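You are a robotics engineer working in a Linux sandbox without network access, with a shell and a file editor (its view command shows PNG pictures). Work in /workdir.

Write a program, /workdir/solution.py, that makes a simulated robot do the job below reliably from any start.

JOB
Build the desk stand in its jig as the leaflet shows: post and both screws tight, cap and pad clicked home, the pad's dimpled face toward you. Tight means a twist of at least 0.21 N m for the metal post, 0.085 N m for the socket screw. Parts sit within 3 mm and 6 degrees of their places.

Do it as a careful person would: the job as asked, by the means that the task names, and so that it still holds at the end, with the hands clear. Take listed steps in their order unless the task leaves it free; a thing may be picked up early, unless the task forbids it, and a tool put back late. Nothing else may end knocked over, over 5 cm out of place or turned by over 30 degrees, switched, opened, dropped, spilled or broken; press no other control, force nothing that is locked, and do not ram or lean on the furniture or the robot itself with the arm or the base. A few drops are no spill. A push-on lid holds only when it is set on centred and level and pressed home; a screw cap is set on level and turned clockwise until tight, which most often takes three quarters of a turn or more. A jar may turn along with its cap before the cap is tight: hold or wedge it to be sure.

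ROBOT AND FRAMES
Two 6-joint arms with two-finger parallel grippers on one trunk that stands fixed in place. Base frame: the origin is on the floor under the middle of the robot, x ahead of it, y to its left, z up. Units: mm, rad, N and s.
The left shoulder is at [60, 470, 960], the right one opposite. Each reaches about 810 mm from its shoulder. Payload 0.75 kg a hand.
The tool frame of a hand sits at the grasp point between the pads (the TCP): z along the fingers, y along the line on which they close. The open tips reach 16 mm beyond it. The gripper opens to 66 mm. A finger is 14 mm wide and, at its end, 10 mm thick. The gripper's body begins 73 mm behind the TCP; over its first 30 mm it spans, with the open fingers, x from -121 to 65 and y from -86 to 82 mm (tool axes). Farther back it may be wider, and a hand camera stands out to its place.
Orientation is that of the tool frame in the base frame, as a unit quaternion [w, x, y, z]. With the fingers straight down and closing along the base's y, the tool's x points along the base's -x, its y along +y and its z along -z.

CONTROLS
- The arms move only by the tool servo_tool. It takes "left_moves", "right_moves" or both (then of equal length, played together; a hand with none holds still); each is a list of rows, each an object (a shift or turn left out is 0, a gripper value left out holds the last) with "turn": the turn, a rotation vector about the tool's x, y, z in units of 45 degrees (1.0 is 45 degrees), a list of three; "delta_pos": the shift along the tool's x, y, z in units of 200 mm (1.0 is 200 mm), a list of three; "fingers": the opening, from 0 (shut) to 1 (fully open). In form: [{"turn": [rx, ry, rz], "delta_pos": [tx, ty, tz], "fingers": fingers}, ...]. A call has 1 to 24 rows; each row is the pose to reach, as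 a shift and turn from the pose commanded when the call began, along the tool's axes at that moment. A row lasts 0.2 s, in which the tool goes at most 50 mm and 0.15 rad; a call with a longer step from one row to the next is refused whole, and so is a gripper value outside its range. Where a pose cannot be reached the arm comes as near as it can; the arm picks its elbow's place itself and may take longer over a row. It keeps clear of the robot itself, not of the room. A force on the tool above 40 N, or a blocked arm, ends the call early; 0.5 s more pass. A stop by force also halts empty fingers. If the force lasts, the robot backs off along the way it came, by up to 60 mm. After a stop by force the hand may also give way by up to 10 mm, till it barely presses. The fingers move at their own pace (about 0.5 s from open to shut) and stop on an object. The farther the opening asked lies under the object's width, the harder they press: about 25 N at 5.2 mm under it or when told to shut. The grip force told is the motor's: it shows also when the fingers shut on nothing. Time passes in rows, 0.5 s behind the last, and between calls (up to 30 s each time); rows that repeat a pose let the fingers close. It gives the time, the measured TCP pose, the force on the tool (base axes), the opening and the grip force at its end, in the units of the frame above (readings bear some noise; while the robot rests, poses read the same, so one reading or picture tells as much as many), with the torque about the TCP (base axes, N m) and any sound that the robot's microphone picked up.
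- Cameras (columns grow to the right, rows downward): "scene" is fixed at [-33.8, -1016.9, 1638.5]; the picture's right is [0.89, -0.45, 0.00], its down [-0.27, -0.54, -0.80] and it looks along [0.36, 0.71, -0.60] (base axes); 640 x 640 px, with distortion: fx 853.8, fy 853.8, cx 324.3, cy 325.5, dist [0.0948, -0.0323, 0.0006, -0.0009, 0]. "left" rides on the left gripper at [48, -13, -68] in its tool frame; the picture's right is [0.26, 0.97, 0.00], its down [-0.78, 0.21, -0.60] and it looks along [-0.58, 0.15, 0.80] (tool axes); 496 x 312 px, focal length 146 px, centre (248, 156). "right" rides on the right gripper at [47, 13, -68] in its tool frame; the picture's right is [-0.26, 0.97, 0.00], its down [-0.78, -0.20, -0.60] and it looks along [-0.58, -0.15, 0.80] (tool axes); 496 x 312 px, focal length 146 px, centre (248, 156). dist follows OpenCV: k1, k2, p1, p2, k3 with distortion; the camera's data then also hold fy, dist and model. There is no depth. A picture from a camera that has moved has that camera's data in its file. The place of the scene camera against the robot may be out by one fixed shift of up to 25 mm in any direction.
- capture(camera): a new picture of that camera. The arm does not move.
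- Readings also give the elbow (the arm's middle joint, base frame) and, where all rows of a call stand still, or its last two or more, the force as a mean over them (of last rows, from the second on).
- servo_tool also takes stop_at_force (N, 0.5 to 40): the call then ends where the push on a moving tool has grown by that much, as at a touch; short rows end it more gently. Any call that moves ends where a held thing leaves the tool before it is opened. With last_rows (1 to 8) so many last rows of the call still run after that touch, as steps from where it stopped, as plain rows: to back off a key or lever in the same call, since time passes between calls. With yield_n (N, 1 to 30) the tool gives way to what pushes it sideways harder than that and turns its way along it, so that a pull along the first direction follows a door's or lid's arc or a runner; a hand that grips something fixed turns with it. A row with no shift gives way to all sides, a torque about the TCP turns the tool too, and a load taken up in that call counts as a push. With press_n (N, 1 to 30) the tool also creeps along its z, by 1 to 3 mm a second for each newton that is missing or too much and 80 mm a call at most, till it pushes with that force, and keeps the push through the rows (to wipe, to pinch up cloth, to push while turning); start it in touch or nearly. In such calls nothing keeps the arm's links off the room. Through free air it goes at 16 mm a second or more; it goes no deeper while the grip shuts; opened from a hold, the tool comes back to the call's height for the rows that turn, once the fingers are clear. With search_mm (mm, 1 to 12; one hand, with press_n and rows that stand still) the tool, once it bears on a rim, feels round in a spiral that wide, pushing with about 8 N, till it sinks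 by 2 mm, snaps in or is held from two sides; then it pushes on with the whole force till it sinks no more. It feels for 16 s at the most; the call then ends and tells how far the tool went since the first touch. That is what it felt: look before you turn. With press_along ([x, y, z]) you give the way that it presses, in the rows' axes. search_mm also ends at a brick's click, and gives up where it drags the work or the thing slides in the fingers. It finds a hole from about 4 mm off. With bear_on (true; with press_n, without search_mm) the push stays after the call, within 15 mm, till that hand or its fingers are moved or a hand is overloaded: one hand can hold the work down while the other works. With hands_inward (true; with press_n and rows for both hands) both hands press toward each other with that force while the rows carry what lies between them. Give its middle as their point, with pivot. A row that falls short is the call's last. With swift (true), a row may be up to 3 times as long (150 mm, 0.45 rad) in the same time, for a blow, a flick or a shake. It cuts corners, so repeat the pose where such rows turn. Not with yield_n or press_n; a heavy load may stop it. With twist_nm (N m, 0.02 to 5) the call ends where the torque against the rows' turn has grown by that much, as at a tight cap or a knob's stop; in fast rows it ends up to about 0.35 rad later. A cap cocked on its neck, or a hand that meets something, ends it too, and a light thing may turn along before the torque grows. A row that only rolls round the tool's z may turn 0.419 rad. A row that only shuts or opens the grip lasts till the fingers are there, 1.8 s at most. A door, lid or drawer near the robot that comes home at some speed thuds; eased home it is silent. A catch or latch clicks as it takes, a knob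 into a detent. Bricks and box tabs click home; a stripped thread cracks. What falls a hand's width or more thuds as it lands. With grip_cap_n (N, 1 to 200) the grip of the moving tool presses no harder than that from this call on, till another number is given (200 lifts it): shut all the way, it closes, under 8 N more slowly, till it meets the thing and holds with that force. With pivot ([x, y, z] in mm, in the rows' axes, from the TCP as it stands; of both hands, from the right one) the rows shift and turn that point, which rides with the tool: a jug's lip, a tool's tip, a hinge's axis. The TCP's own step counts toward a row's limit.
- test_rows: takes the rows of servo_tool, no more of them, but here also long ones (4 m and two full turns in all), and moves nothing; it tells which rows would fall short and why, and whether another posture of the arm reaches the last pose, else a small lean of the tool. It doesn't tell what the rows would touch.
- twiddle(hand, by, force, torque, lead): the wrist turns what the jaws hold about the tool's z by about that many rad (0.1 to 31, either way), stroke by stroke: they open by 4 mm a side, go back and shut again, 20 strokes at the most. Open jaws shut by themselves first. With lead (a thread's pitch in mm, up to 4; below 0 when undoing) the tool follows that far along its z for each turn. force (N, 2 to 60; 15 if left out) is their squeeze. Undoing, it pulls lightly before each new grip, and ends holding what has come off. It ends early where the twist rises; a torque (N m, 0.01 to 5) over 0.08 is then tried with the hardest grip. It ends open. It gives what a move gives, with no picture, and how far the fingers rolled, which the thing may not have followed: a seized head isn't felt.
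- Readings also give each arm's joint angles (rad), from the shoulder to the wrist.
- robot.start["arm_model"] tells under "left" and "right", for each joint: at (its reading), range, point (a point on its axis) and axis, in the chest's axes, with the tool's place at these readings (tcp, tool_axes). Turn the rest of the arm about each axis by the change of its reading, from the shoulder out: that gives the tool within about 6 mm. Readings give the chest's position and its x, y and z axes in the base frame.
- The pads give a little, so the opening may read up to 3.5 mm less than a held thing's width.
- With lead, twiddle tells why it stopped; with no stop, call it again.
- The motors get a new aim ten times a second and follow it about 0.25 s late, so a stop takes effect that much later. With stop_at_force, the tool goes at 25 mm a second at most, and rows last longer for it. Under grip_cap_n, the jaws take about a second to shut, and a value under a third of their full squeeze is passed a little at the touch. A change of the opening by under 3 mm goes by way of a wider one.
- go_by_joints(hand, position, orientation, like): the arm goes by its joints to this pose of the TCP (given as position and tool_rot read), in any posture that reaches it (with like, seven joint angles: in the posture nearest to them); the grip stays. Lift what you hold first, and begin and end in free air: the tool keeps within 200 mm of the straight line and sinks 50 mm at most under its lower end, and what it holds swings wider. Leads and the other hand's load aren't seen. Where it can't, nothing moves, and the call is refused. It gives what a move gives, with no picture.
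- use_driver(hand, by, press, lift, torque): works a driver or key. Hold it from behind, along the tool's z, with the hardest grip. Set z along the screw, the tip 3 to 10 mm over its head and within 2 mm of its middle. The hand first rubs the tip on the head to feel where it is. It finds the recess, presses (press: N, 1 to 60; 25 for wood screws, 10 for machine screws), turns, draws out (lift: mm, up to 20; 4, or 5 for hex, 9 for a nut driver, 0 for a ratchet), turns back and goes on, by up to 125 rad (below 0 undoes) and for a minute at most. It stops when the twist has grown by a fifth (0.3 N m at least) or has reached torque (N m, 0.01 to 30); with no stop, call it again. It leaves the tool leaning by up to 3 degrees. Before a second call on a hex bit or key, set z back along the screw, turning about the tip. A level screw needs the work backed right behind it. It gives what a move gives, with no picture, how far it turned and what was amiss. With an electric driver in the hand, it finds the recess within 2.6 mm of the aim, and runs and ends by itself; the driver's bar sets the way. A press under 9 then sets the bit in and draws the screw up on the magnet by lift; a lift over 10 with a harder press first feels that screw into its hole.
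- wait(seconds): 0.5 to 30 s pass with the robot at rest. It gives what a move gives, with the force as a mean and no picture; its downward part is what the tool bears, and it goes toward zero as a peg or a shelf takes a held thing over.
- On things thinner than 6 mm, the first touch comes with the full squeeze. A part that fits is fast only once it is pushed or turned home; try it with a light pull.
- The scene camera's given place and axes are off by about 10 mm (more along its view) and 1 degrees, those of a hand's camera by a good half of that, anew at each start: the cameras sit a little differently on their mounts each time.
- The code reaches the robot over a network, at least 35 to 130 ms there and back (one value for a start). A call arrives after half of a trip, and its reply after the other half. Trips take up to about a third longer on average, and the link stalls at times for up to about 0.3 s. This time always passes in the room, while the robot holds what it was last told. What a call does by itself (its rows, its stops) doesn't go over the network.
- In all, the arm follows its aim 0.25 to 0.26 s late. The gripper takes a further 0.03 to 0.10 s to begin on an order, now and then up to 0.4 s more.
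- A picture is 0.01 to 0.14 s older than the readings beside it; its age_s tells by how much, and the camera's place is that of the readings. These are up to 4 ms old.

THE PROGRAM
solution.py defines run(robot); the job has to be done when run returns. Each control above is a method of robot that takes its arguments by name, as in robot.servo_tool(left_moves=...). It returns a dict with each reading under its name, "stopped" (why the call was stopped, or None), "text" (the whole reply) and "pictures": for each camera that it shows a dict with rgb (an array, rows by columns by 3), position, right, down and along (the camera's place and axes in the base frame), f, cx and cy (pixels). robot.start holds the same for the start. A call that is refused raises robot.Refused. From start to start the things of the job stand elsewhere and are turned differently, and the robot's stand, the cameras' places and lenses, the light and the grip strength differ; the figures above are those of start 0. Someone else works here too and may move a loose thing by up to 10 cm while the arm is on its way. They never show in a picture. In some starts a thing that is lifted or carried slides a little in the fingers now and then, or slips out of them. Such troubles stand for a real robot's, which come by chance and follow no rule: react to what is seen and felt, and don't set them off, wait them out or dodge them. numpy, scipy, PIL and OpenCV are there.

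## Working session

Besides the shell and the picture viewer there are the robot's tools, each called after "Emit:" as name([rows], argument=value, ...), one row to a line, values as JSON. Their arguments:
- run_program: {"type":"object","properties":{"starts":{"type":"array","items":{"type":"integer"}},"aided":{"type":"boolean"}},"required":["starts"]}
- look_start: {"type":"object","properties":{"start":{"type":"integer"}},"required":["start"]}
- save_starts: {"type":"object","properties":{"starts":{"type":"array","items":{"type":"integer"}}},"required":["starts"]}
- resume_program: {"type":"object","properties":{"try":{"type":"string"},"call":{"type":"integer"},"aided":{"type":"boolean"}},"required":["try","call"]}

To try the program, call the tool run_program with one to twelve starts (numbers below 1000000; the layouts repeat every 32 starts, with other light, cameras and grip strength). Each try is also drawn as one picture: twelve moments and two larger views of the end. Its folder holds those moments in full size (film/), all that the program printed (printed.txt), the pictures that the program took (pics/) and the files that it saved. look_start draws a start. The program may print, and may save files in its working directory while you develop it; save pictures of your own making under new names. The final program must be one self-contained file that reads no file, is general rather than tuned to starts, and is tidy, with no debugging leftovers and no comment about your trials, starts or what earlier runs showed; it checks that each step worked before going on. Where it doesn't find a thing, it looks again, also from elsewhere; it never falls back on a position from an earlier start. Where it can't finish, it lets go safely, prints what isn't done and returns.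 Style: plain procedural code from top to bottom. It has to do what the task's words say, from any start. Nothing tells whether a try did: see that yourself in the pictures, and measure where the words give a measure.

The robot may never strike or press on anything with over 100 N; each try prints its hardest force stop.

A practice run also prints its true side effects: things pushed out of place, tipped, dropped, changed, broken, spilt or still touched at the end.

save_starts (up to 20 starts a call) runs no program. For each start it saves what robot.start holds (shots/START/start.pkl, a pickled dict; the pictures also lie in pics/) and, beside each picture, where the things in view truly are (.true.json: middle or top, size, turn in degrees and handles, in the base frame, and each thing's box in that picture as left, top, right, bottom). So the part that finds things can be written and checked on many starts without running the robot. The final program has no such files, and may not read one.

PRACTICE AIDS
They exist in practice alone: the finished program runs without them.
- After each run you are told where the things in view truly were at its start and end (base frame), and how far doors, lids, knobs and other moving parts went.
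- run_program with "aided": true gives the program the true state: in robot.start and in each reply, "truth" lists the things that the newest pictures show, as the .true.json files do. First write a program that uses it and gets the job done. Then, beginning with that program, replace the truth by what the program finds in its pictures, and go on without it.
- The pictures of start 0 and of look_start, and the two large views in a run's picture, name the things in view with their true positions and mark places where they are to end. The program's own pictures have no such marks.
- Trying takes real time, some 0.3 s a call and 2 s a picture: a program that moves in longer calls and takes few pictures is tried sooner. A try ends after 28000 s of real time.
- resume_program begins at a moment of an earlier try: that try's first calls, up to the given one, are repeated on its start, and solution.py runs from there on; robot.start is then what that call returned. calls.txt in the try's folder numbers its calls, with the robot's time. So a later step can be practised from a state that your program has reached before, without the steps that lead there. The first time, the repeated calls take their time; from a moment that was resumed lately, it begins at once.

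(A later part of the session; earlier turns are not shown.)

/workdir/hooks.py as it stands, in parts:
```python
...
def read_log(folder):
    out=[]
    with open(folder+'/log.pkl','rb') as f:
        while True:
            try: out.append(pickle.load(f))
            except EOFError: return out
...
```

```bash
cd /workdir; cat src/p6*
```

```text
# ---------------------------------------------------------------- choosing a grip

ALL_ROUND, LENGTHWISE, CROSSWISE = range(24), (0, 12), (6, 18)
# Where a part may be pinched: along it, the fingertips' height on it, its width there, the headings, the cost.
GRIPS = {
    'foot': [(0, 16, 15.6, ALL_ROUND, 0)],
    'weight': [(0, 0, 56, ALL_ROUND, 0)],
    'dome': [(0, 25, 39, ALL_ROUND, 0)],
    'post': [(0, 63, 32, ALL_ROUND, 0), (0, 91, 21.2, ALL_ROUND, 1)],
    'sleeve': [(0, 59, 40, ALL_ROUND, 0)],
    'collar': [(0, 3, 42, ALL_ROUND, 0), (50, 19, 10.2, ALL_ROUND, 30)],
    'cap': [(0, 2, 39.2, ALL_ROUND, 0)],
    'nylon': [(0, -3, 24, ALL_ROUND, 0)],
    'arm': [(35, 2, 17.5, LENGTHWISE, 0), (89, 19, 10.2, ALL_ROUND, 30)],
    'cup': [(0, .6, 22, ALL_ROUND, 0)],
    'screw': [(0, 12, 9.6, ALL_ROUND, 0)],
    'holder': [(34, 13, 17.5, LENGTHWISE, 0), (0, 2, 24, ALL_ROUND, 2), (34, 17, 24, CROSSWISE, 3)],
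    'pad': [(0, 90, 8, LENGTHWISE, 0), (0, 70, 8, LENGTHWISE, 1)],
}
# Where each part ends: on what, where on it, how far above that its way is free, and where it begins to fit closely.
SEATS = {
    'foot': ('jig', at(z=8), 5, 5),
    'weight1': ('foot', at(z=4), 48, 31),
    'weight2': ('foot', at(z=10), 42, 25),
    'dome': ('foot', at(z=4), 48, 18.5),
    'post': ('foot', at(z=42), 10, 10),
    'sleeve': ('post', at(), 111, 81),
    'collar': ('post', at(z=81.7), 30, 30),
    'cap': ('post', at(z=102), 9, 9),
    'nylon1': ('collar', at(50, 0, 12), 19, 19),
    'arm': ('collar', at(50, 0, 14), 17, 17),
    'cup1': ('arm', at(z=13.3), 4.4, 4.4),
    'nylon2': ('arm', at(89, 0, 13.3), 19, 19),
    'screw1': ('collar', at(50, 0, 27.3), 8, 3.8),
    'holder': ('arm', at(89, 0, 15.3), 17, 17),
    'cup2': ('holder', at(z=13.3), 4.4, 4.4),
    'screw2': ('arm', at(89, 0, 28.8), 6, 3.8),
    'pad': ('holder', at(34, 0, 11.5), 20.5, 20.5),
}
HEADINGS = np.arange(0, 360, 15) * DEG
TILTS = np.array([0, 6, 12, 18, 24, 30, 36, 42, 48, -12, -24]) * DEG
RELAY_COST = 5


def upright(T):
    return at(*T[:3, 3], yaw_of(T))


def seat_of(name):
    """Where a part is to end, turned as the jig is."""
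    base, place = SEATS[name][:2]
    T, jig = pose_of(base) @ place, pose_of('jig')
    if name in FORKS:
        way = apply(jig, FORKS[name]) - T[:3, 3]
        return at(*T[:3, 3], np.arctan2(way[1], way[0]))
    return T @ at(yaw=yaw_of(jig) - yaw_of(T))


def wide_for(width):
    return min(OPENING, width + 18)


def lift_for(name):
    return 45 if name == 'pad' else 25


@functools.cache
def grips_on(kind):
    """The tool's poses on a part, its widths and the costs, in rows that differ only by their heading."""
    grips, widths, costs = [], [], []
    for along, tips, width, headings, cost in GRIPS[kind]:
        fingers = np.vstack([finger_points(FINGER_POINTS, side, width + 4) for side in (-1, 1)])
        for tilt in TILTS:
            grips.append([tool_pose((along, 0, tips + 6.8 * np.cos(tilt) + 4.3 * abs(np.sin(tilt))), way, tilt) for way in HEADINGS])
            widths.append(width)
            costs.append([cost + (tilt / .5) ** 2 if k in headings and clearance(SHAPES[kind], apply(grip, fingers)).min() > 0 else FREE
                          for k, grip in enumerate(grips[-1])])
    return np.array(grips), widths, np.array(costs)


def efforts(name, pose, lift, spare=18):
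    """For each hand and grip, what it costs to hold a part at a pose and to lift it from there; FREE where it can't."""
    grips, widths, own = grips_on(kind_of(name))
    costs = np.full((len(HANDS), *own.shape), FREE)
    for h, hand in enumerate(HANDS):
        for row, poses in enumerate(pose @ grips):
            able = [k for k, T in enumerate(poses) if own[row, k] < FREE and joints_allow(hand, T) and joints_allow(hand, raised(T, lift))]
            if able:
                room = np.minimum(*(arm_room(hand, [raised(T, up) for T in poses[able]], min(OPENING, widths[row] + spare), [name])
                                    for up in (0, lift)))
                for k, free in zip(able, room):
                    q, far = joints_for(hand, poses[k]), max(0, stretch(hand, poses[k]) - 545)
                    if free > 0:
                        costs[h, row, k] = (q[5] / 2.2) ** 2 + (q[3] / .8) ** 2 + 6 / (free + 1) + (far / 25) ** 2
    return costs


def best_way(name, taking, giving, precise=False):
    """The cheapest hand and grip for a carry. A round part may arrive at any turn."""
    grips, widths, own = grips_on(kind_of(name))
    if precise:
        eyes = (grips @ MOUNT['right'])[..., :3, 3]
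        giving = giving + own + (np.arctan2(np.hypot(eyes[..., 0], eyes[..., 1]), eyes[..., 2]) / .7) ** 2
    taking = taking + (0 if precise else np.minimum(own, 2 + own / 8))
    total = taking + (giving.min(2, keepdims=True) if kind_of(name) in ROUND else giving)
    h, row, k = np.unravel_index(total.argmin(), total.shape)
    turn = HEADINGS[giving[h, row].argmin()] - HEADINGS[k] if kind_of(name) in ROUND else 0
    return {'cost': total[h, row, k], 'hand': HANDS[h], 'grip': grips[row, k], 'width': widths[row], 'turn': turn}


def free_spots(name):
    """Places on the mat, clear of everything, that lie well for one hand or for both."""
    points = np.array([(x, y, TABLE + 9) for x in range(260, 540, 15) for y in range(-450, 400, 15)], float)
    radius = 30 + np.hypot(*footprint(kind_of(name))[:, :2].T).max() * (.5 if kind_of(name) in ('arm', 'collar', 'holder') else 1)
    cells = ((points[:, :2] - BENCH[::2]) / CELL).astype(int)
    mat = cv2.blur(state['mat'], (int(radius),) * 2)[tuple(cells.T)]
    points = points[(mat > .8) & (room_round(points, [name]) > radius - 15) & (room_round(points - 8 * UP, [name]) > 8)]
    far = np.array([np.maximum(np.hypot(*(points - SHOULDER[hand])[:, :2].T), 400) for hand in HANDS])
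    spots = []
    for order_of_merit in (far[0], far[1], far.max(0), far.max(0), far.max(0)):
        apart = [p for p in points[np.argsort(order_of_merit)] if all(np.linalg.norm(p - other) > 70 for other in spots)]
        spots += apart[:1]
    return [at(x, y, TABLE) for x, y, _ in spots]


def plan_carry(name, relay=True, aside=False):
    """The way to take a part to its seat, or else to a spot from which that goes better. Gives the way and that spot."""
    kind = kind_of(name)
    taking = efforts(name, upright(pose_of(name)), lift_for(name))
    lowest = SEATS[name][3] - 5 if kind == 'nylon' else 2
    giving = 0 * taking if aside else efforts(name, raised(seat_of(name), lowest), SEATS[name][2] + 10 - lowest, 6)
    best, best_spot = best_way(name, taking, giving + FREE * aside, True), None
    wanted = best['cost'] > (RELAY_COST + 5 if relay and kind not in ('nylon', 'cup', 'screw') else FREE / 2)
    for spot in free_spots(name) if wanted and kind not in ('pad', 'nylon') else ():
        for yaw in [0] if kind in ROUND else np.arange(0, 360, 45) * DEG:
            pose = spot @ at(yaw=yaw) @ at(*-BALL[kind][0][:2])
            there = efforts(name, pose, lift_for(name))
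            way = best_way(name, taking, there)
            way['cost'] = way['cost'] / 2 + RELAY_COST + best_way(name, there, giving, True)['cost']
            if way['cost'] < best['cost']:
                best, best_spot = way, pose
    if best['cost'] >= FREE / 2:
        raise RuntimeError('no grip reaches the ' + name)
    return best, best_spot


# ---------------------------------------------------------------- handling

HOVER, SURE = 3., .36
PECKS = [np.array([r * np.cos(a), r * np.sin(a), 0]) for r, a in [(0, 0)] * 2 + [(.7 + .12 * k, 2.4 * k) for k in range(7)]]
SMALL, STURDY = ('nylon', 'cup', 'screw'), ('foot', 'weight', 'dome', 'post', 'sleeve', 'collar', 'cap')
CREEP, SLIDE = np.array([.5, .1, .5, .5 * DEG, 3 * DEG, .5 * DEG]), np.array([2.5, .1, 2.5, 1.5 * DEG, 7 * DEG, 4 * DEG])


def grip_pose(name, way, height=0.):
    return within_reach(way['hand'], raised(upright(pose_of(name)) @ way['grip'], height))


def approach(name, way):
    """Brings the open hand over a part. Gives whether the part is there."""
    hand, kind, loose = way['hand'], kind_of(name), things[name]['on'] is None
    clear = max(s[4] for s in SHAPES[kind]) - apply(way['grip'], PINCH)[2] + 7
    park(OTHER[hand])
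    travel(hand, grip_pose(name, way, clear + 30), gap=wide_for(way['width']))
    for side, turn in ((2.5, 2), (6, 10)):
        if loose:
            loosen(name, spread(side, .1, .1, turn * (kind not in ROUND)))
        support = look(hand, name)
        if support > SURE or not loose:
            break
    if support > .15:
        move(hand, grip_pose(name, way, clear + 6), pace=20)
        support = look(hand, name)
    return support > (SURE if loose else .25)


def pick(name, way):
    hand, slack = way['hand'], .65 if kind_of(name) in SMALL else 1.1
    height = pose_of(hand)[2, 3] - grip_pose(name, way)[2, 3]
    move(hand, grip_pose(name, way, height - 4), grip_pose(name, way, 3), pace=12)
    look(hand, name)
    settle(hand, grip_pose(name, way), PINCH, 1.2 * slack, slack, 5)
    set_gap(hand, 0)
    if not -5 < gap_of(hand) - way['width'] < 3:
        raise RuntimeError('the fingers missed the ' + name)
    state['origin'], state['sounds'] = (dict(way, turn=0), upright(pose_of(name))), ''
    hand_over(name, hand)
    things[name]['width'] = way['width']
    loosen(name, np.array([.7, 2, .4, 2 * DEG, 1.5 * DEG, 2 * DEG]), invert(things[name]['pose']) @ frame(p=PINCH))
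    pin(name, way['grip'] @ frame(p=PINCH), hand, frame(p=PINCH), np.array([FREE, .2, FREE, .7 * DEG, FREE, FREE]))
    move(hand, within_reach(hand, raised(pose_of(hand), lift_for(name))), pace=10)
    look_at_load(hand)


def look_at_load(hand, jolt=1.):
    """Looks how the held part lies in the fingers. It creeps a little with each jolt, and it may have slid."""
    name, view = held_by(hand), snapshot(hand)
    pinch = invert(things[name]['pose']) @ frame(p=PINCH)
    loosen(name, jolt * CREEP, pinch)
    loosen(name, spread(0, 0, 0, jolt * {'foot': 4, 'collar': 2}.get(name, 0)), frame(p=pinch[:3, 3]))
    cov, unmoved = state['cov'].copy(), support_of(view, name, FREE)
    loosen(name, SLIDE, pinch)
    if support_of(view, name, FREE) < unmoved + .05:
        state['cov'] = cov
    track_all(view, name)


def bear_down(hand, push, way, held_up=0.):
    """Sinks by a way at most, until the hand is held up by a push. Gives the mm of command by which it is held up."""
    floor = apply(pose_of(hand), PINCH)[2] - way
    while held_up < push / STIFFNESS and way > 0:
        step = min(way + 1.5, 2 + push / STIFFNESS - held_up, 6)
        held_up += step - sink(hand, step)
        way = apply(pose_of(hand), PINCH)[2] - floor
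    return held_up


def open_and_rise(hand, width):
    set_gap(hand, min(OPENING, width + 14))
    move(hand, within_reach(hand, raised(pose_of(hand), 35)), pace=12)


def set_down(name, way, spot):
    hand = way['hand']

    def over(height):
        return spot @ at(z=height, yaw=way['turn']) @ invert(things[name]['pose'])

    travel(hand, within_reach(hand, over(lift_for(name))))
    look_at_load(hand)
    move(hand, over(8), pace=10)
    settle(hand, over(3), PINCH, 3, 1.5, 2)
    bear_down(hand, 1.6, 12)
    put(name, None, at(*pose_of(name)[:2, 3], spot[2, 3], yaw_of(pose_of(name))), spread(3, .1, .1, 3))
    open_and_rise(hand, way['width'])
    look(hand, name)


def over_seat(name, height):
    """The tool's pose that has the held part at a height over its seat; a round part keeps the turn that it has."""
    return seat_of(name) @ at(z=height, yaw=state['turn']) @ invert(things[name]['pose'])


def above_seat(name):
    seat = seat_of(name)
    return rot_z(yaw_of(seat)) @ apply(invert(seat), pose_of(name)[:3, 3])


def bring(name, way):
    hand, (_, _, free, close) = way['hand'], SEATS[name]
    state['turn'] = way['turn']
    travel(hand, within_reach(hand, over_seat(name, free + 25)))
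    may_have_shifted()
    look_at_load(hand)
    move(hand, over_seat(name, free + 9), pace=10)
    look_at_load(hand, .3)
    if free > close + 10:
        move(hand, over_seat(name, free + 4), over_seat(name, close + 7), pace=8)
        look_at_load(hand, .3)


def may_have_shifted():
    """The stand has play in its nest, the collar turns on the post, and the arm and the holder swing in their forks."""
    for name, deviations in (('foot', spread(.3, 0, .05, .3)), ('collar', spread(.1, .1, .4, 1.2))):
        if name in state['built']:
            loosen(name, deviations)
    for name in FORKS:
        if name in state['built']:
            base, place = SEATS[name][:2]
            loosen(name, spread(.3, .15, .3, .8), invert(things[name]['pose']) @ at(*FORKS[name]))
            pin(name, at(z=7), base, place @ at(z=7, yaw=yaw_of(invert(pose_of(base)) @ pose_of(name))), spread(.6, FREE, FREE, FREE))


def line_up(name, hand, shift):
    """Holds the part just over its seat, where the shoulder alone will swing it in."""
    spot, (_, _, free, close) = things[name]['pose'][:3, 3], SEATS[name]
    height = HOVER + (free - close if free < close + 10 else 0)

    def goal():
        down = joint_effects(hand, apply(pose_of(hand), spot))[:3, 1]
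        hover = np.clip(above_seat(name)[2] - close, height - 1, height + 1)
        return at(*(hover * down / down[2] + shift)) @ over_seat(name, close)

    slack = .7 if kind_of(name) in STURDY else .55
    for tries in (2, 3, 3):
        settle(hand, goal(), spot, .8 * slack, 1.2, tries)
        look_at_load(hand, .1)
        if is_at(hand, goal(), spot, slack, 1.3):
            break


def wiggle(hand, sway, roll):
    """Sways the wrist round in loops and rolls it to and fro while the hand bears down. Gives how far it sank."""
    tip = apply(pose_of(hand), PINCH)
    aim = at_ease(hand) * (1 - LEAN) + joints_for(hand, state['command'][hand]) * LEAN
    bend = np.linalg.pinv(joint_effects(hand, tip)[:2, 3:5], .2)
    steer(hand, [aim + np.clip(min(k, 19 - k) / 4, 0, 1) * np.r_[0, 0, 0, sway * bend @ [np.cos(k), np.sin(k)], roll * np.sin(.65 * k)]
                 for k in range(21)])
    return tip[2] - apply(pose_of(hand), PINCH)[2]


def work_down(name, hand, floor, enough, firm):
    """Bears the part down toward a floor over its seat. Where it catches, a firm hand wiggles it. Gives whether it got low enough."""
    held_up = 0
    for share in (0, .6, 1) if firm else (0,):
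        if share:
            held_up -= wiggle(hand, 7 * share, 3.5 * DEG * share * (kind_of(name) not in ROUND))
        held_up = bear_down(hand, 3.6 if firm else 1.8, above_seat(name)[2] - floor, held_up)
        if above_seat(name)[2] < enough:
            break
    if above_seat(name)[2] > enough - .7:
        may_have_shifted()
        look_at_load(hand)
    return above_seat(name)[2] < enough


def enter(name, hand):
    """Pecks round the seat until the part goes in."""
    close = SEATS[name][3]
    inside = 1.5 if name == 'foot' else close - 3
    for shift in PECKS:
        line_up(name, hand, shift)
        if work_down(name, hand, inside - .8, inside, kind_of(name) in STURDY):
            return True
        if name != 'foot':
            inside = max(inside, min(above_seat(name)[2], close + .5) - 2.6)
    return False


def rest_height(name):
    """How far over its seat a part comes to lie: a tower bears it up where the collar droops."""
    return max(0, apply(pose_of('jig'), FORKS[name])[2] - seat_of(name)[2, 3]) if name in FORKS else 0


def lower(name, hand):
    """Takes the entered part down to its seat. Where it lands beside its fork, it is lifted and set down again."""
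    rest = rest_height(name)
    while above_seat(name)[2] > rest + 13:
        before = above_seat(name)[2]
        glide(hand, over_seat(name, max(before - 14, rest + 9)))
        if before - above_seat(name)[2] < 1.5:
            break
    for nudge in (0, .8, -.8, 0) if name in FORKS else ():
        if work_down(name, hand, rest - 3, rest + 2, True):
            return True
        jig = pose_of('jig')
        fork = apply(invert(seat_of(name)) @ jig, FORKS[name])[0]
        aside = apply(invert(jig) @ pose_of(name), np.array([fork, 0, 0]))[1]
        glide(hand, at(*jig[:3, 1] * (nudge - .5 * aside)) @ over_seat(name, rest + 10))
    return work_down(name, hand, rest - 3, rest + 2, True)


def press_home(name, hand):
    """Presses harder and harder until the part clicks."""
    held_up = 0
    if above_seat(name)[2] > 9:
        glide(hand, over_seat(name, 6))
    while 'snap' not in state['sounds'] and held_up < 28 / STIFFNESS:
        held_up += 3.5 - sink(hand, 3.5)
    return 'snap' in state['sounds']


def is_seated(name, hand, last, least=.3):
    """Looks whether a part that the hand has left at a pose lies on its seat."""
    seat, view, kind = seat_of(name), snapshot(hand), kind_of(name)
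    base = 'jig' if name in FORKS else SEATS[name][0]
    pose = invert(pose_of(base)) @ seat @ at(z=rest_height(name), yaw=yaw_of(invert(seat) @ last))
    put(name, base, pose, spread(.6, .4 if kind == 'cup' else 1.2, 1.5, 0 if kind in ROUND else 4 if name == 'foot' else 2))
    may_have_shifted()
    support, lie = track_all(view, name), to_twist(invert(seat_of(name)) @ pose_of(name))
    if kind in ('cap', 'pad') and state['sounds'].rfind('snap') <= state['sounds'].rfind('pop'):
        return False
    if name == 'foot' and (np.hypot(*lie[3:5]) > 2.2 * DEG or abs(lie[5]) > 4 * DEG):
        return False
    return support > least and np.hypot(*lie[:2]) < 2.5


def let_go(name, way):
    """Opens the hand and looks at the part. Gives whether it lies on its seat."""
    last = pose_of(name)
    hand_over(name, None)
    open_and_rise(way['hand'], way['width'])
    return is_seated(name, way['hand'], last)


# ---------------------------------------------------------------- tightening

PITCH, ROLL_END = 1.25, 2.35
AXLE = np.array([.8, 0, 16.5])
# What a threaded part bears on and how far over that it ends, where the fingertips may turn it (height and width),
# how far it surely turns freely, the torque beyond friction that shows it tight, and how many grips must find that.
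THREADS = {'post': ('foot', 37, ((100, 32), (80, 32), (60, 32)), 22, .26, 1),
           'screw1': ('cup1', -6.6, ((7.2, 9.6),), 37, .04, 3),
           'screw2': ('cup2', -6.6, ((7.2, 9.6),), 37, .04, 3)}


def twist_on(hand):
    return -pose_of(hand)[:3, 2] @ state['reply'][hand + '_moment']


def roll_of(hand):
    return SIDE[hand] * state['joints'][hand][5]


def roll_to(hand, aim, roll, pace):
    start = SIDE[hand] * aim[5]
    angles = np.linspace(start, roll, 2 + int(abs(roll - start) / pace))
    steer(hand, [aim + (SIDE[hand] * angle - aim[5]) * ROLL for angle in angles])


def wind_up(hand, torque):
    """Turns on in small steps. Gives whether the wrist came to bear the torque."""
    aim, borne = at_ease(hand), [0, 0, 0, 0]
    while len(borne) < 11 and np.mean(borne[-4:]) < torque or len(borne) < 8:
        aim = aim + SIDE[hand] * 4.5 * DEG * ROLL
        steer(hand, [aim])
        borne.append(twist_on(hand))
    relax(hand)
    return np.mean(borne[-4:]) >= torque


def turning_pose(name, hand, height, tilt):
    """The tool over a threaded part with its roll wound back. Its fingers close across the jig and so centre the part."""
    jig, part = pose_of('jig'), pose_of(name)
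    point = apply(part, (pose_of(THREADS[name][0])[2, 3] + height - part[2, 3]) * UP)
    point -= jig[:3, 1] * np.clip(apply(invert(jig), point)[1], -1.5, 1.5)
    out = point - SHOULDER[hand]
    heading = np.arctan2(out[1], out[0])
    roll = (heading - yaw_of(jig) + 2.8) % np.pi - 2.8
    return frame(rot_z(heading) @ rot_y(-tilt) @ DOWN, point) @ at(yaw=roll) @ frame(p=-AXLE)


def tighten(name):
    """Turns a part in, stroke by stroke. Near the end the strokes go bit by bit, and the wrist feels for the torque."""
    base, end, holds, free_turn, torque, proofs = THREADS[name]
    hand = min(HANDS, key=lambda hand: np.linalg.norm(pose_of(name)[:3, 3] - SHOULDER[hand]) - 15 * SIDE[hand] * (name != 'post'))
    choices = [(height, width, tilt) for tilt in np.arange(0, 11, 2) * DEG for height, width in holds]
    height, width, tilt = min(choices, key=lambda c: max(stretch(hand, turning_pose(name, hand, c[0], c[2])) - 575, 0) + 100 * c[2])
    top = pose_of(name)[2, 3] + max(s[4] for s in SHAPES[kind_of(name)]) - pose_of(base)[2, 3]
    gap, idle, tight = width + (10 if name == 'post' else 6.5), [.03] * 3, 0
    things[name].setdefault('turned', 0)

    def over(level):
        return within_reach(hand, turning_pose(name, hand, level, tilt))

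    def to_go():
        return max(pose_of(name)[2, 3] - pose_of(base)[2, 3] - end, 0)

    park(OTHER[hand])
    travel(hand, over(top + 25), gap=gap + 4)
    look(hand, name)
    move(hand, over(top + 6), pace=10)
    look(hand, name)
    move(hand, over(top + 3), over(height + 3), pace=10, gap=gap)
    for stroke in range(30):
        if stroke % 3 == 0 or tight or not is_at(hand, over(height + .5 * to_go()), AXLE, 1.2, 2):
            may_have_shifted()
            look(hand, name)
        settle(hand, over(height + .5 * to_go()), AXLE, .8, .9, 4)
        set_gap(hand, 0)
        start, turned = roll_of(hand), things[name]['turned']
        if not -3.5 < gap_of(hand) - width < 2:
            raise RuntimeError('the fingers missed the ' + name)
        while roll_of(hand) < ROLL_END - .1:
            bearing = at_ease(hand) + (friction(state['joints'][hand])[1] + .1 * DEG * (turned < 5)) * LEAN
            roll_to(hand, bearing, min(max(start + free_turn - turned, roll_of(hand) + .8), ROLL_END), .15 if turned < 2 else .3)
            if turned + roll_of(hand) - start < free_turn - 1:
                idle.append(twist_on(hand))
            if twist_on(hand) > np.median(idle) + max(.7 * torque, .1 * (turned < free_turn - 5)):
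                break
        feel = roll_of(hand) < ROLL_END - .1 or twist_on(hand) > np.median(idle) + .7 * torque or tight
        tight = tight + 1 if feel and (name == 'post' or turned > free_turn - 3) and wind_up(hand, np.median(idle) + torque) else 0
        things[name]['turned'] += roll_of(hand) - start
        things[name]['pose'] = raised(things[name]['pose'], -min(.92 * (roll_of(hand) - start) * PITCH / (2 * np.pi), to_go()))
        loosen(name, spread(.1, .3, .3, 0))
        set_gap(hand, gap)
        if tight == proofs:
            break
        roll_to(hand, at_ease(hand), start, .4)
    move(hand, within_reach(hand, raised(pose_of(hand), top - height + 25)), pace=12)
    if tight < proofs:
        raise RuntimeError('the ' + name + ' did not come tight')
    for part, on, place in [('collar', 'post', SEATS['collar'][1])] * (name == 'screw1') + [(name, base, at(z=end))]:
        loosen(part, spread(0, 1, 2, 0))
        pin(part, np.eye(4), on, place @ at(yaw=yaw_of(invert(pose_of(on)) @ pose_of(part))), spread(FREE, .3, .5, FREE))
    look(hand, name)
```

```bash
cd /workdir; cat tracer.py; cat sol_full.py; cat summ.py; cat mp.py; cat tt.sh part.sh; cat rel.py; free -m
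```

```text
"""dev only: tracing and checkpoints"""
import os,pickle,cv2,numpy as np,main as M,hooks,dbg,sys,time
from main import *
np.set_printoptions(suppress=True,precision=2,linewidth=220)
VERB={'out':False}
LOG={}
CAP={'end':1e9,'all':2600,'part':520,'troubles':4}
class Enough(BaseException): pass
def n(): return state['robot'].n
def log(*a,end='\n'):
    if 'f' not in LOG: LOG['f']=open('trace.txt','w')
    print(*a,end=end,file=LOG['f'],flush=True)
    if VERB['out']: print(*a,end=end)
def note(*a): log(f"[{n()}]",*a)
def say(*a): print(f"[{n()}]",*a,flush=True); note('##',*a) if not VERB['out'] else None
def f1(v): return '('+' '.join('%.1f'%x for x in v)+')'
last={}
T0=time.time()
def where(hand):
    x=held_by(hand)
    return f1(above_seat(x)) if x in SEATS and SEATS[x][0] in state['built']+['jig'] and np.linalg.norm(above_seat(x)[:2])<20 else ''
def true(name):
    c=[(P,t) for k,P,t in dbg.true_poses(state['robot'].truth or []) if k==kind_of(name)]
    if not c or name not in things: return ''
    E=pose_of(name); P,t=min(c,key=lambda c:np.linalg.norm(c[0][:3,3]-E[:3,3]))
    return 'est%s err%s tilt %d%s'%(E[:3,3].round().astype(int),f1(E[:3,3]-P[:3,3]),t,'' if kind_of(name) in ROUND else ' yaw %.0f/%.0f'%(yaw_of(E)/DEG,yaw_of(P)/DEG))
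def wrap_fn(name):
    def deco(f):
        g=getattr(M,name); setattr(M,name,lambda *a,**k: f(g,*a,**k))
    return deco
@wrap_fn('snapshot')
def _(g,hand):
    last['view']=g(hand); return last['view']
@wrap_fn('track')
def _(g,view,name,least=.25):
    r=g(view,name,least)
    if r and least<1: last.setdefault('sup',{})[name]=r['support']
    if r and least>1: last.setdefault('try',[]).append(r['support'])
    return r
@wrap_fn('track_all')
def _(g,view,name):
    last['sup']={}; s=g(view,name); hand=view['hand']
    t=' '.join(f"{a}:{b:.2f}" for a,b in last['sup'].items() if a==name or b<.25); last['s']=s
    x=held_by(hand)
    if x: T=things[x]['pose']; t+=f" in{f1(T[:3,3])} lean{f1(pose_of(x)[:2,2]/DEG)} {where(hand)}"
    tr=last.pop('try',[])
    if len(tr)==2 and tr[1]>=tr[0]+.05: note('SLID %.2f>%.2f'%tuple(tr),t,true(name))
    else: note('  look',hand[0],t)
    return s
@wrap_fn('order')
def _(g,control,**k):
    if state['reply']['time']>CAP['end']: raise Enough('time')
    try: r=g(control,**k)
    except BaseException as e:
        note('order',control,repr(e)[:150],state['reply'].get('heard')); raise
    if r['stopped'] or r.get('heard'):
        h=k.get('hand') or ('left' if 'left_moves' in k else 'right')
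        note(control,(r['stopped'] or '')[:70],r.get('heard') or '','F',r[h+'_force'],'gap',r[h+'_finger_gap'],where(h))
    return r
@wrap_fn('settle')
def _(g,hand,goal,spot,*a,**k):
    n0=n(); r=g(hand,goal,spot,*a,**k)
    if not VERB['out']: note('  settle',(n()-n0)//3,f1(-miss_of(hand,goal,spot)),'trim',f1(state['trim'][hand]),'stretch %.0f'%stretch(hand,goal))
    return r
@wrap_fn('sink')
def _(g,hand,d):
    r=g(hand,d); log('s%.0f:%.1f'%(d,r),end=' '); return r
@wrap_fn('wiggle')
def _(g,hand,a,b):
    w=where(hand); r=g(hand,a,b); note(w,'wiggle %.1f: %.1f'%(a,r),where(hand)); return r
@wrap_fn('line_up')
def _(g,name,hand,shift):
    w=where(hand); g(name,hand,shift); note(w,'lined',where(hand))
@wrap_fn('glide')
def _(g,hand,*a):
    g(hand,*a); note('glide',where(hand))
@wrap_fn('wind_up')
def _(g,hand,torque):
    last['tw']=[]; r=g(hand,torque); note('wind_up %.3f'%torque,r,' '.join('%.2f'%x for x in last.pop('tw'))); return r
@wrap_fn('twist_on')
def _(g,*a):
    r=g(*a); last.get('tw',[]).append(r); return r
def tru(*keys): return [(t['name'][:3],[int(c) for c in t['centre']],t['tilt'],int(t['yaw'])) for t in state['robot'].truth or [] if t['name'][:5] in keys and t['centre'][2]>800]
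@wrap_fn('roll_to')
def _(g,hand,aim,roll,pace):
    q=roll_of(hand); z=pose_of(hand)[:3,3]; F=state['reply'][hand+'_gripper_force']; r=g(hand,aim,roll,pace)
    if roll>q: note('stroke %.2f gap %.1f F %.0f d%s z %.1f M %.2f'%(roll_of(hand)-q,gap_of(hand),F,f1(pose_of(hand)[:3,3]-z),z[2]-16.5,twist_on(hand)),tru('socke','arm c','metal'))
    return r
@wrap_fn('plan_carry')
def _(g,name,*a):
    way,spot=g(name,*a); state['width']=way['width']
    note('PLAN',name,way['hand'],'cost %.1f'%way['cost'],'tilt',round(np.arccos(-way['grip'][2,2])/DEG),'w',way['width'],'' if spot is None else 'relay %s'%spot[:2,3].round()); return way,spot
@wrap_fn('approach')
def _(g,name,way):
    r=g(name,way); note('approach',name,r,'%.2f'%last['s'],true(name)); return r
for fn in ('pick','bring','set_down','let_go','tighten','enter','lower','press_home','find_again'):
    def f(g,name,*a,fn=fn):
        r=g(name,*a); h=[x for x in HANDS if held_by(x)]
        note(fn,name,'' if r is None else r,'%.2f lie%s'%(last['s'],f1(to_twist(invert(seat_of(name))@pose_of(name))/[1,1,1,DEG,DEG,DEG])) if fn=='let_go' else '',(where(h[0])+' gap %.1f'%gap_of(h[0])) if h else '',true(name))
        if fn in('bring','let_go','set_down'): shot(fn+'_'+name)
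        if fn=='bring': state['way']=a[0]; save(name+'_hover')
        return r
    wrap_fn(fn)(f)
@wrap_fn('persist')
def _(g,step,*a):
    CAP['end']=min(CAP['all'],state['reply']['time']+CAP['part']*(1.5 if a and a[0] in THREADS else 1))
    r=g(step,*a); save(a[0] if a else step.__name__); return r
def save(tag):
    pickle.dump(({k:v for k,v in state.items() if k!='robot'},dict(things),n()),open(f'ck_{tag}.pkl','wb')); note('CK',tag,'%.0f %.0f'%(state['reply']['time'],time.time()-T0))
def restore(robot,path):
    s,t,k=pickle.load(open(path,'rb')); state.clear(); state.update(lost={},done=[],dropped=None); state.update(s); things.clear(); things.update(t)
    state['robot']=hooks.Recorder(robot,k) if not isinstance(robot,hooks.Replay) else robot
def shot(tag,crop=(130,0,370,190)):
    if 'view' in last and not os.environ.get('NOSHOT'): cv2.imwrite(f'o_{n():04d}_{tag}.jpg',dbg.overlay(last['view'],crop=crop,S=3)[...,::-1])
_print=print
def _p(*a,**k):
    note('!!',*a); _print(f'[{n()}]',*a,**k); CAP['troubles']-=1
    if CAP['troubles']<=0: raise Enough('troubles')
def guard(f,*a):
    try: f(*a)
    except Enough as e: note('!! ENOUGH',e); _print('enough',e,n(),len(state['done']))
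M.print=_p
import sys,os; os.environ['OPENBLAS_NUM_THREADS']='1'; sys.path.insert(0,'/workdir')
import main as M, hooks
import tracer as tr
def run(robot):
    tr.guard(M.run,hooks.Recorder(robot))
"""dev only: summ.py RUN: per part and start: seconds/pecks/wiggles/settle tries/flags"""
import sys,re,glob,os
runs=sorted((r for p in sys.argv[1:] for r in glob.glob(f'runs/{p}_start*')),key=lambda r:(r[:8],int(r.split('start')[1])))
tab={};names=[]
for r in runs:
    if not os.path.exists(r+'/trace.txt'): continue
    t0=0;cur=[]
    for l in open(r+'/trace.txt').read().split('\n')+['[0] CK (end) 0']:
        cur.append(l); m=re.search(r' CK (\S+) (\d+)',l)
        if m and 'hover' not in l:
            s='\n'.join(cur); cur=[]; name=m[1]; t=int(m[2])
            if name not in names: names.append(name)
            hand=re.findall(r'PLAN \S+ (\w)\S* cost \S+ tilt (\d+)',s)
            tab[r,name]='%s %s%s%s%s%s%s'%(t-t0 if t else '',hand[-1][0]+hand[-1][1] if hand else '','p%d'%s.count('lined') if s.count('lined')>1 else '','w%d'%s.count('wiggle') if 'wiggle' in s else '','R'*s.count('set_down'),'S'*min(2,s.count('SLID')),'!'*s.count('!! T')); t0=t
runs=[r for r in runs if any(k[0]==r for k in tab)]
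print(' '*9+''.join('%-14s'%r.split('start')[1] for r in runs))
for n in sorted(names,key=lambda n:n=='(end)'): print('%-9s'%n+''.join('%-14s'%tab.get((r,n),'') for r in runs))
"""dev only: mp.py RUN:N RUN:N ... pictures from several runs"""
import sys,os; os.environ['OPENBLAS_NUM_THREADS']='1'
import hooks,cv2,numpy as np,functools
crop=eval(os.environ.get('C','(170,20,330,150)')); S=int(os.environ.get('S',3)); out=[]
@functools.lru_cache(1)
def caps(run): return [(n,r) for n,name,k,r in hooks.read_log('runs/'+run) if name=='capture']
for a in sys.argv[1:]:
    if ':' in a: run,a=a.split(':'); run=run if '_' in run else os.environ.get('R','039')+'_start'+run
    m,r=min(caps(run),key=lambda c:abs(c[0]-int(a))); p=list(hooks.with_rgb(0,0,r)['pictures'].values())[0]['rgb']
    p=(255*(p/255)**float(os.environ.get('G',.7))).astype(np.uint8)[crop[1]:crop[3],crop[0]:crop[2]]
    p=cv2.resize(p,None,fx=S,fy=S,interpolation=cv2.INTER_CUBIC); cv2.putText(p,run[9:]+':'+str(m),(5,20),0,.7,(255,0,0),2); out.append(p)
    if 'T' in os.environ: print(run,m,[(t['name'][:9],[round(c) for c in t['centre']],t['tilt'],int(t['yaw'])) for t in r.get('truth') or [] if any(k in t['name'] for k in os.environ['T'].split(','))])
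c=min(int(os.environ.get('N',3)),len(out)); out+=[0*out[0]]*(-len(out)%c)
cv2.imwrite('v/a.png',np.vstack([np.hstack(out[i:i+c]) for i in range(0,len(out),c)])[...,::-1])
#!/bin/bash
# tt.sh RUN FROM TO [all]: trace lines
awk -v a=${2:-0} -v b=${3:-99999} 'match($0,/\[[0-9]+\]/){n=substr($0,RSTART+1,RLENGTH-2)+0} n>=a&&n<=b' runs/$1/trace.txt | if [ -z "$4" ]; then grep -v "^\[[0-9]*\]   \| CK "; else cat; fi | cut -c1-${W:-190}
#!/bin/bash
# part.sh RUN PART [all]: trace of one part's step
python - "$@" <<'P' | cut -c1-${W:-175}
import sys,re
run,part=sys.argv[1:3]; L=open(f'/workdir/runs/{run}/trace.txt').read().split('\n'); blocks=[[]]
for l in L:
    blocks[-1].append(l)
    if ' CK ' in l and 'hover' not in l: blocks.append([])
b=next((b for b in blocks if b and f' CK {part} ' in b[-1]),blocks[-1])
for l in b:
    if len(sys.argv)>3 or not re.match(r'\[\d+\]   ',l) and ' CK ' not in l: print(l)
P
"""dev only: rel.py RUN A B key1,key2: truth of things at captures"""
import sys,hooks
run,a,b,keys=sys.argv[1:5]
for n,name,k,r in hooks.read_log('runs/'+run):
    if int(a)<=n<=int(b) and name=='capture':
        print(n,' '.join('%s%s t%d y%d'%(t['name'][:5],[round(c) for c in t['centre']],t['tilt'],t['yaw']) for t in r.get('truth') or [] if any(x in t['name'] for x in keys.split(',')) and t['centre'][2]>float((sys.argv+[800])[5])).replace(', ',' '))
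               total        used        free      shared  buff/cache   available
Mem:            3987         400        3241          13         593        3587
Swap:              0           0           0
```

```bash
cd /workdir; cat hooks.py | head -80; cat t15.py; cat play.py; cat pl.sh; cat smoke.py; cat /tmp/sol_smoke.py
```

```text
"""dev only: records calls, replays them offline"""
import pickle, os, json, cv2, numpy as np
from PIL import Image
class Refused(Exception): pass
class Recorder:
    def __init__(s,robot,first=0):
        s.robot=robot; s.start=robot.start; s.Refused=robot.Refused; s.n=first; s.file=open('log.pkl','wb'); s.truth=robot.start.get('truth')
        s.dump('start',{},robot.start)
    def dump(s,name,k,r):
        if r is not None:
            r=dict(r)
            if r.get('pictures') and name!='start': r['pictures']={c:dict(p,rgb=None,png=cv2.imencode('.png',p['rgb'],[cv2.IMWRITE_PNG_COMPRESSION,1])[1]) for c,p in r['pictures'].items()}
        pickle.dump((s.n,name,k,r),s.file); s.file.flush()
    def __getattr__(s,name):
        def call(**k):
            s.n+=1
            try: r=getattr(s.robot,name)(**k)
            except s.Refused as e:
                s.dump(name,k,{'refused':str(e)}); raise
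            if r.get('truth'): s.truth=r['truth']
            s.dump(name,k,r); return r
        return call
def read_log(folder):
    out=[]
    with open(folder+'/log.pkl','rb') as f:
        while True:
            try: out.append(pickle.load(f))
            except EOFError: return out
def with_rgb(folder,n,r):
    r=dict(r)
    if r.get('pictures'):
        r['pictures']={c:(p if p['rgb'] is not None else dict(p,rgb=cv2.imdecode(p['png'],1))) for c,p in r['pictures'].items()}
    return r
class Diverged(BaseException): pass
class Replay:
    Refused=Refused
    def __init__(s,folder,after=None):
        s.folder=folder; s.log=read_log(folder); s.start=s.log[0][3]; s.i=0; s.n=s.log[0][0]; s.truth=s.start.get('truth')
        if after is not None: s.i=[l[0] for l in s.log].index(after); s.n=after
    def __getattr__(s,name):
        def call(**k):
            s.i+=1
            if s.i>=len(s.log) or s.log[s.i][1]!=name: raise Diverged(s.n)
            s.n,_,_,r=s.log[s.i]
            if 'refused' in r: raise Refused(r['refused'])
            if r.get('truth'): s.truth=r['truth']
            return with_rgb(s.folder,s.n,r)
        return call
import os; os.environ['OPENBLAS_NUM_THREADS']='1'
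import main as M, hooks, dbg, time, sys
from main import *
s=int(sys.argv[1]); R=hooks.Replay('runs/008_start%d'%s); begin(R)
for hand in HANDS: seat_camera(view_from(hand,R.start['pictures'][hand]))
views=[]
for n,name,kw,r in R.log[1:]:
    if name=='capture':
        h=kw['camera']; v=view_from(h,hooks.with_rgb('',n,r)['pictures'][h]); set_joints(h,v['joints']); p=pose_of(h)[:3,3]; views.append(dict(v,middling=p[0]<400 and abs(p[1])<130))
    elif 'refused' not in r and name!='go_by_joints': take_reply(r)
t=time.time(); sc=survey(views); print(time.time()-t,[p[:3,3].round() for p in sc[:7]],list(things))
"""dev only: open-loop replay of a run's filter events with the present code; prints held-to-seat errors"""
import sys,os,pickle,time; os.environ['OPENBLAS_NUM_THREADS']='1'
import hooks,cv2,numpy as np,main as M,dbg; cv2.setNumThreads(1)
from main import *
OFF={k:np.array(o) for k,o in dbg.OFF.values()}; NAME={k:n for n,(k,o) in dbg.OFF.items()}
def err(name,truth):
    k=kind_of(name)
    if k not in OFF or name not in things: return None
    e=apply(pose_of(name),-OFF[k]); c=[e-np.array(t['centre']) for t in truth or [] if t['name']==NAME[k]]
    c=[x for x in c if np.linalg.norm(x)<16]
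    return min(c,key=np.linalg.norm) if c else None
def play(run,on,stop=None,first=None):
    R=hooks.Replay('runs/'+run); EV=pickle.load(open(f'runs/{run}/events.pkl','rb'))
    s,t,k=pickle.load(open(f'runs/{run}/ck_{first or "find_all"}.pkl','rb')); state.clear(); things.clear(); state.update(s); things.update(t); state['robot']=R
    if hasattr(M,'upgrade'): M.upgrade()
    for fn,a,kw,i,built in EV:
        if R.log[i][0]<k or (R.log[i][0]==k and fn in('look','is_seated','take_reply') and first and 0): continue
        R.i=i; R.n=R.log[i][0]
        if stop and R.n>stop: break
        if fn[0] in '<>': on(fn,a,kw,R); continue
        state['built']=built
        try:
            if fn=='take_reply':
                if 'left_position' in R.log[i][3]: take_reply(R.log[i][3])
            else:
                if on('?'+fn,a,kw,R) is False: continue
                r=getattr(M,fn)(*a,**kw); on(fn,a,r,R)
        except hooks.Diverged: break
def rel(name,R):
    hand=things[name]['on']; base=SEATS[name][0]
    if kind_of(name)=='screw' : base='cup'+name[-1]
    if base=='foot' and name=='post': base='dome'
    if base=='post' and name!='sleeve': base='sleeve'
    if name=='cup1': base='collar'
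    if name=='cup2': base='arm'
    a,b=err(name,R.truth),err(base,R.truth)
    if a is None or b is None: return None
    d=a-b; s=pose_of(name)[:3,3]+BALL[kind_of(name)][0][2]*UP-locate_camera(hand)[0][:3,3]; s/=np.linalg.norm(s)
    h=s*[1,1,0]/np.hypot(*s[:2]); r=np.cross(h,UP)
    return np.r_[np.arccos(-s[2])/DEG,d@s,d@np.cross(r,s),d@r,d@h,d[2]]
if __name__=='__main__':
    rows=[]
    for run in sys.argv[2:]:
        seen=set()
        def on(fn,a,r,R):
            if fn=='<line_up' and a[0] in things and things[a[0]]['on'] in HANDS:
                x=rel(a[0],R)
                if x is not None: rows.append((run,R.n,a[0],a[0] not in seen,x)); seen.add(a[0])
        play(run,on)
    pickle.dump(rows,open(sys.argv[1],'wb'))
#!/bin/bash
# pl.sh TAG [script]
python ${2:-play.py} /tmp/$1_a.pkl 039_start0 039_start2 039_start4 039_start7 039_start9 & python ${2:-play.py} /tmp/$1_b.pkl 039_start1 039_start6 039_start10 039_start11; wait
python plshow.py $1
"""dev only: runs solution.py on a kinematic dummy to catch plain errors"""
import os,sys,pickle,io,contextlib,traceback,time
os.environ['OPENBLAS_NUM_THREADS']='1'
import numpy as np, main as M
from main import *
class Stop(BaseException): pass
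class Dummy:
    class Refused(Exception): pass
    def __init__(s,limit):
        s.start=pickle.load(open('/workdir/shots/0/start.pkl','rb')); s.n=0; s.limit=limit; s.gap={h:66. for h in HANDS}; s.T=None
    def init(s):
        if s.T is None: s.q={h:state['joints'][h].copy() for h in HANDS}; s.T={h:chain(h,s.q[h])[0] for h in HANDS}
    def go(s,h,T):
        s.T[h]=T; a=joints_for(h,T); lag,band=friction(s.q[h]); s.q[h]=np.clip(s.q[h],a+lag-band,a+lag+band)
    def reply(s):
        s.n+=1
        if s.n>s.limit: raise Stop
        r={'stopped':None,'text':'','time':0,'truth':[],'heard':'snap'}
        for h in HANDS:
            T=chain(h,s.q[h])[0]; r.update({h+'_position':list(T[:3,3]),h+'_tool_rot':list(np.roll(Rotation.from_matrix(T[:3,:3]).as_quat(),1)),h+'_force':[0,0,0],h+'_moment':[0,0,.4],h+'_finger_gap':s.gap[h],h+'_gripper_force':25,h+'_joint angles':list(np.insert(s.q[h],2,0))})
        return r
    def servo_tool(s,**k):
        s.init()
        for h in HANDS:
            T0=s.T[h]
            for w in k.get(h+'_moves',[]):
                s.go(h,T0@from_twist(np.r_[np.array(w.get('delta_pos',[0,0,0]))*200,np.array(w.get('turn',[0,0,0]))*45*DEG]))
                if 'fingers' in w: s.gap[h]=w['fingers']*66 or state.get('width',20)
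        return s.reply()
    def go_by_joints(s,hand,position,orientation,like=None):
        s.init(); s.go(hand,frame(Rotation.from_quat(np.roll(orientation,-1)).as_matrix(),position)); return s.reply()
    def wait(s,seconds): s.init(); return s.reply()
    def capture(s,camera):
        s.init(); s.n+=1; p=dict(s.start['pictures'][camera]); C=chain(camera,s.q[camera])[0]@state['mount'][camera]
        p.update(rgb=np.full_like(p['rgb'],120),position=C[:3,3],right=C[:3,0],down=C[:3,1],along=C[:3,2]); return {'pictures':{camera:p},'stopped':None}
os.environ['NOSHOT']='1'
if len(sys.argv)<4: M.track=lambda *a,**k:{'support':.6}
import solution
os.makedirs('/tmp/smoke',exist_ok=True); os.chdir('/tmp/smoke'); out=io.StringIO(); t=time.time()
try:
    with contextlib.redirect_stdout(out): solution.run(Dummy(int(sys.argv[1]) if len(sys.argv)>1 else 400))
except Stop: pass
except Exception: traceback.print_exc(limit=-3)
print(out.getvalue()[-int(sys.argv[2]) if len(sys.argv)>2 else -300:],'%.0f s'%(time.time()-t))
import sys,os; os.environ['OPENBLAS_NUM_THREADS']='1'; sys.path.insert(0,'/workdir')
import main as M, hooks
import tracer as tr
def run(robot):
    tr.restore(robot,'/workdir/runs/038_start0/ck_find_all.pkl')
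    tr.CAP['troubles']=40
    M.state['reply']['time']=0
    def f():
        M.persist(M.clear_jig)
        M.build(M.SEATS)
        M.persist(M.withdraw)
    tr.guard(f)
```

```bash
cd /workdir; python rel.py 039_start1 0 70 socke 700 | awk 'NF>1' | tail -22; ./tt.sh 039_start1 40 75 all
```

```text
25 socke[524 -226 759] t0 y-45
28 socke[524 -226 759] t0 y-45
30 socke[524 -226 759] t0 y-45
32 socke[524 -226 759] t0 y-45
34 socke[524 -226 759] t0 y-45
36 socke[524 -226 759] t0 y-45
38 socke[524 -226 759] t0 y-45
40 socke[524 -226 759] t0 y-45
42 socke[524 -226 759] t0 y-45
44 socke[524 -226 759] t0 y-45
46 socke[524 -226 759] t0 y-45
48 socke[524 -226 759] t0 y-45
50 socke[524 -226 759] t0 y-45
52 socke[524 -226 759] t0 y-45
55 socke[524 -226 759] t0 y-45 socke[276 89 754] t78 y145
56 socke[524 -226 759] t0 y-45 socke[276 89 754] t78 y145
59 socke[524 -226 759] t0 y-45 socke[276 89 754] t78 y145
61 socke[524 -226 759] t0 y-45 socke[276 89 754] t78 y145
64 socke[524 -226 759] t0 y-45 socke[276 89 754] t78 y145
65 socke[524 -226 759] t0 y-45 socke[276 89 754] t78 y145
67 socke[524 -226 759] t0 y-45 socke[276 89 754] t78 y145
70 socke[524 -226 759] t0 y-45 socke[276 89 754] t78 y145
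[55]   look l rack:0.22 screw1:0.11
[56]   look l screw1:0.10
[56] approach screw1 False 0.10 est[266  40 750] err(-10.0 -49.0 5.0) tilt 78
[59]   look r screw1:0.47
[61]   look r screw1:0.47
[61] approach screw1 True 0.47 est[ 519 -231  750] err(-4.9 -4.6 0.0) tilt 0
[64]   look r screw2:0.28
[65]   look r screw2:0.22
[67]   look r screw2:0.36
[67] approach screw2 False 0.36 est[ 309 -184  750] err(-214.6 42.0 -0.0) tilt 0
[70]   look r screw2:0.27
[71]   look r screw2:0.32
[73]   look r screw2:0.25
[73] approach screw2 False 0.25 est[ 459 -360  753] err(-65.3 -133.7 3.0) tilt 0
```

```bash
cd /workdir; ls shots/0 shots/0/pics; cat dbg.py; ls runs | tail -40 | tr '\n' ' '
```

```text
shots/0:
pics
start.pkl

shots/0/pics:
000_left.json
000_left.png
000_left.true.json
000_right.json
000_right.png
000_right.true.json
000_scene.json
000_scene.png
000_scene.true.json
import numpy as np, cv2, pickle, copy, time
import main as M
from main import *
from dev import sheet, truth, load
np.set_printoptions(suppress=True,precision=2,linewidth=170)
OFF={'foot plate':('foot',(0,6,-26)),'base dome':('dome',(0,0,-16.5)),'grip sleeve':('sleeve',(0,0,-40)),'metal post':('post',(0,0,-55.5)),'arm collar':('collar',(-20.5,0,-15.25)),'swivel arm':('arm',(-44.5,0,-16)),'pad holder':('holder',(-17,0,-16)),'post cap':('cap',(0,0,-7.5)),'sample charging pad':('pad',(0,0,-61.5)),'steel weight':('weight',(0,0,-3)),'nylon washer':('nylon',(0,0,-1)),'brass cup washer':('cup',(0,0,-2.75)),'socket screw':('screw',(0,0,-9))}
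def true_poses(T):
    out=[]
    for t in T:
        if t['name'] in OFF:
            k,o=OFF[t['name']]; P=at(*t['centre'],t['yaw']*DEG)@at(*o); P[2,3]=t['foot_top_z'][0]; out.append((k,P,t['tilt']))
    return out
def overlay(view,names=None,S=3,crop=None,extra=()):
    im=cv2.resize((255*(view['rgb']/255)**.7).astype(np.uint8),None,fx=S,fy=S,interpolation=cv2.INTER_CUBIC)
    cam=locate_camera(view['hand'])[0]
    for n,T in [(n,pose_of(n)) for n in (names or list(things)) if n in things]+list(extra):
        P=visible_edges(view,cam,n,T)[0]
        for u in (project(view,apply(invert(cam)@T,P))+.5)*S-.5: cv2.circle(im,(int(u[0]*8),int(u[1]*8)),7,(255,0,0),-1,cv2.LINE_AA,3)
    c,_=cv2.findContours((~view['free']).astype(np.uint8),cv2.RETR_LIST,cv2.CHAIN_APPROX_NONE)
    for k in c: cv2.polylines(im,[k*S+S//2],True,(0,80,255),1)
    return im if crop is None else im[crop[1]*S:crop[3]*S,crop[0]*S:crop[2]*S]
class Fake:
    def __init__(s,start): s.start=start
014_start0 015_start0 016_start0 017_start0 018_start0 019_start0 020_start6 021_start6 022_start6 023_start0 024_start0 025_start0 026_start0 027_start0 028_start0 029_start0 030_start0 031_start0 032_start0 033_start0 034_start0 035_start0 036_start0 037_start0 038_start0 038_start1 038_start2 038_start3 039_start0 039_start1 039_start10 039_start11 039_start2 039_start3 039_start4 039_start5 039_start6 039_start7 039_start8 039_start9 
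```

```bash
cd /workdir; python - <<'P'
import hooks
for n,name,k,r in hooks.read_log('runs/039_start1')[:60]:
    t=[(x['name'][:5],[round(c) for c in x['centre']],x['tilt']) for x in (r.get('truth') or []) if 'socket' in x['name']]
    print(n,name,round(r.get('time',0),1),k.get('camera',''),r.get('left_position'),r.get('heard') or '',t) if name!='servo_tool' or n>50 else 0
P
head -30 runs/039_start1/printed.txt; ls runs/039_start1 | head -20
```

```text
0 start 0.0  [269.8, 103.6, 1083.6]  [('socke', [524, -226, 759], 0), ('socke', [266, 40, 759], 0)]
1 go_by_joints 1.6  [269.8, 103.6, 1083.6]  [('socke', [524, -226, 759], 0), ('socke', [266, 40, 759], 0)]
2 wait 2.7  [269.8, 103.6, 1083.6]  [('socke', [524, -226, 759], 0), ('socke', [266, 40, 759], 0)]
4 go_by_joints 7.3  [270.2, 104.0, 1083.6]  [('socke', [524, -226, 759], 0), ('socke', [266, 40, 759], 0)]
5 wait 8.4  [270.2, 104.0, 1083.9]  [('socke', [524, -226, 759], 0), ('socke', [266, 40, 759], 0)]
7 capture 0 left None  [('socke', [524, -226, 759], 0), ('socke', [266, 40, 759], 0)]
9 capture 0 left None  [('socke', [524, -226, 759], 0), ('socke', [266, 40, 759], 0)]
11 capture 0 left None  [('socke', [524, -226, 759], 0)]
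13 capture 0 left None  [('socke', [524, -226, 759], 0)]
15 capture 0 left None  [('socke', [524, -226, 759], 0)]
17 capture 0 left None  [('socke', [524, -226, 759], 0)]
19 capture 0 left None  [('socke', [524, -226, 759], 0)]
21 capture 0 left None  [('socke', [524, -226, 759], 0), ('socke', [266, 40, 759], 0)]
23 capture 0 left None  [('socke', [524, -226, 759], 0), ('socke', [266, 40, 759], 0)]
25 capture 0 left None  [('socke', [524, -226, 759], 0)]
28 capture 0 right None  [('socke', [524, -226, 759], 0)]
30 capture 0 right None  [('socke', [524, -226, 759], 0)]
32 capture 0 right None  [('socke', [524, -226, 759], 0)]
34 capture 0 right None  [('socke', [524, -226, 759], 0)]
36 capture 0 right None  [('socke', [524, -226, 759], 0)]
38 capture 0 right None  [('socke', [524, -226, 759], 0)]
40 capture 0 right None  [('socke', [524, -226, 759], 0)]
42 capture 0 right None  [('socke', [524, -226, 759], 0)]
44 capture 0 right None  [('socke', [524, -226, 759], 0)]
46 capture 0 right None  [('socke', [524, -226, 759], 0)]
48 capture 0 right None  [('socke', [524, -226, 759], 0)]
50 capture 0 right None  [('socke', [524, -226, 759], 0)]
51 servo_tool 85.0  [270.6, 471.5, 1052.8]  [('socke', [524, -226, 759], 0)]
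52 capture 0 right None  [('socke', [524, -226, 759], 0)]
53 servo_tool 118.2  [270.5, 471.5, 1053.1]  [('socke', [524, -226, 759], 0)]
54 servo_tool 123.4  [270.7, 38.7, 814.0]  [('socke', [524, -226, 759], 0)]
55 capture 0 left None  [('socke', [524, -226, 759], 0), ('socke', [276, 89, 754], 78)]
56 capture 0 left None  [('socke', [524, -226, 759], 0), ('socke', [276, 89, 754], 78)]
57 servo_tool 129.7  [270.8, 474.7, 1050.0]  [('socke', [524, -226, 759], 0), ('socke', [276, 89, 754], 78)]
58 servo_tool 134.4  [271.0, 475.0, 1051.0]  [('socke', [524, -226, 759], 0), ('socke', [276, 89, 754], 78)]
59 capture 0 right None  [('socke', [524, -226, 759], 0), ('socke', [276, 89, 754], 78)]
[1089] Trouble: the screw1 is not on its seat
[1301] Trouble: the screw1 is not to be seen
enough time 1361 12
calls.txt
ck_arm.pkl
ck_arm_hover.pkl
ck_cap.pkl
ck_cap_hover.pkl
ck_clear_jig.pkl
ck_collar.pkl
ck_collar_hover.pkl
ck_cup1.pkl
ck_cup1_hover.pkl
ck_dome.pkl
ck_dome_hover.pkl
ck_find_all.pkl
ck_foot.pkl
ck_foot_hover.pkl
ck_nylon1.pkl
ck_nylon1_hover.pkl
ck_nylon2.pkl
ck_nylon2_hover.pkl
ck_post.pkl
```

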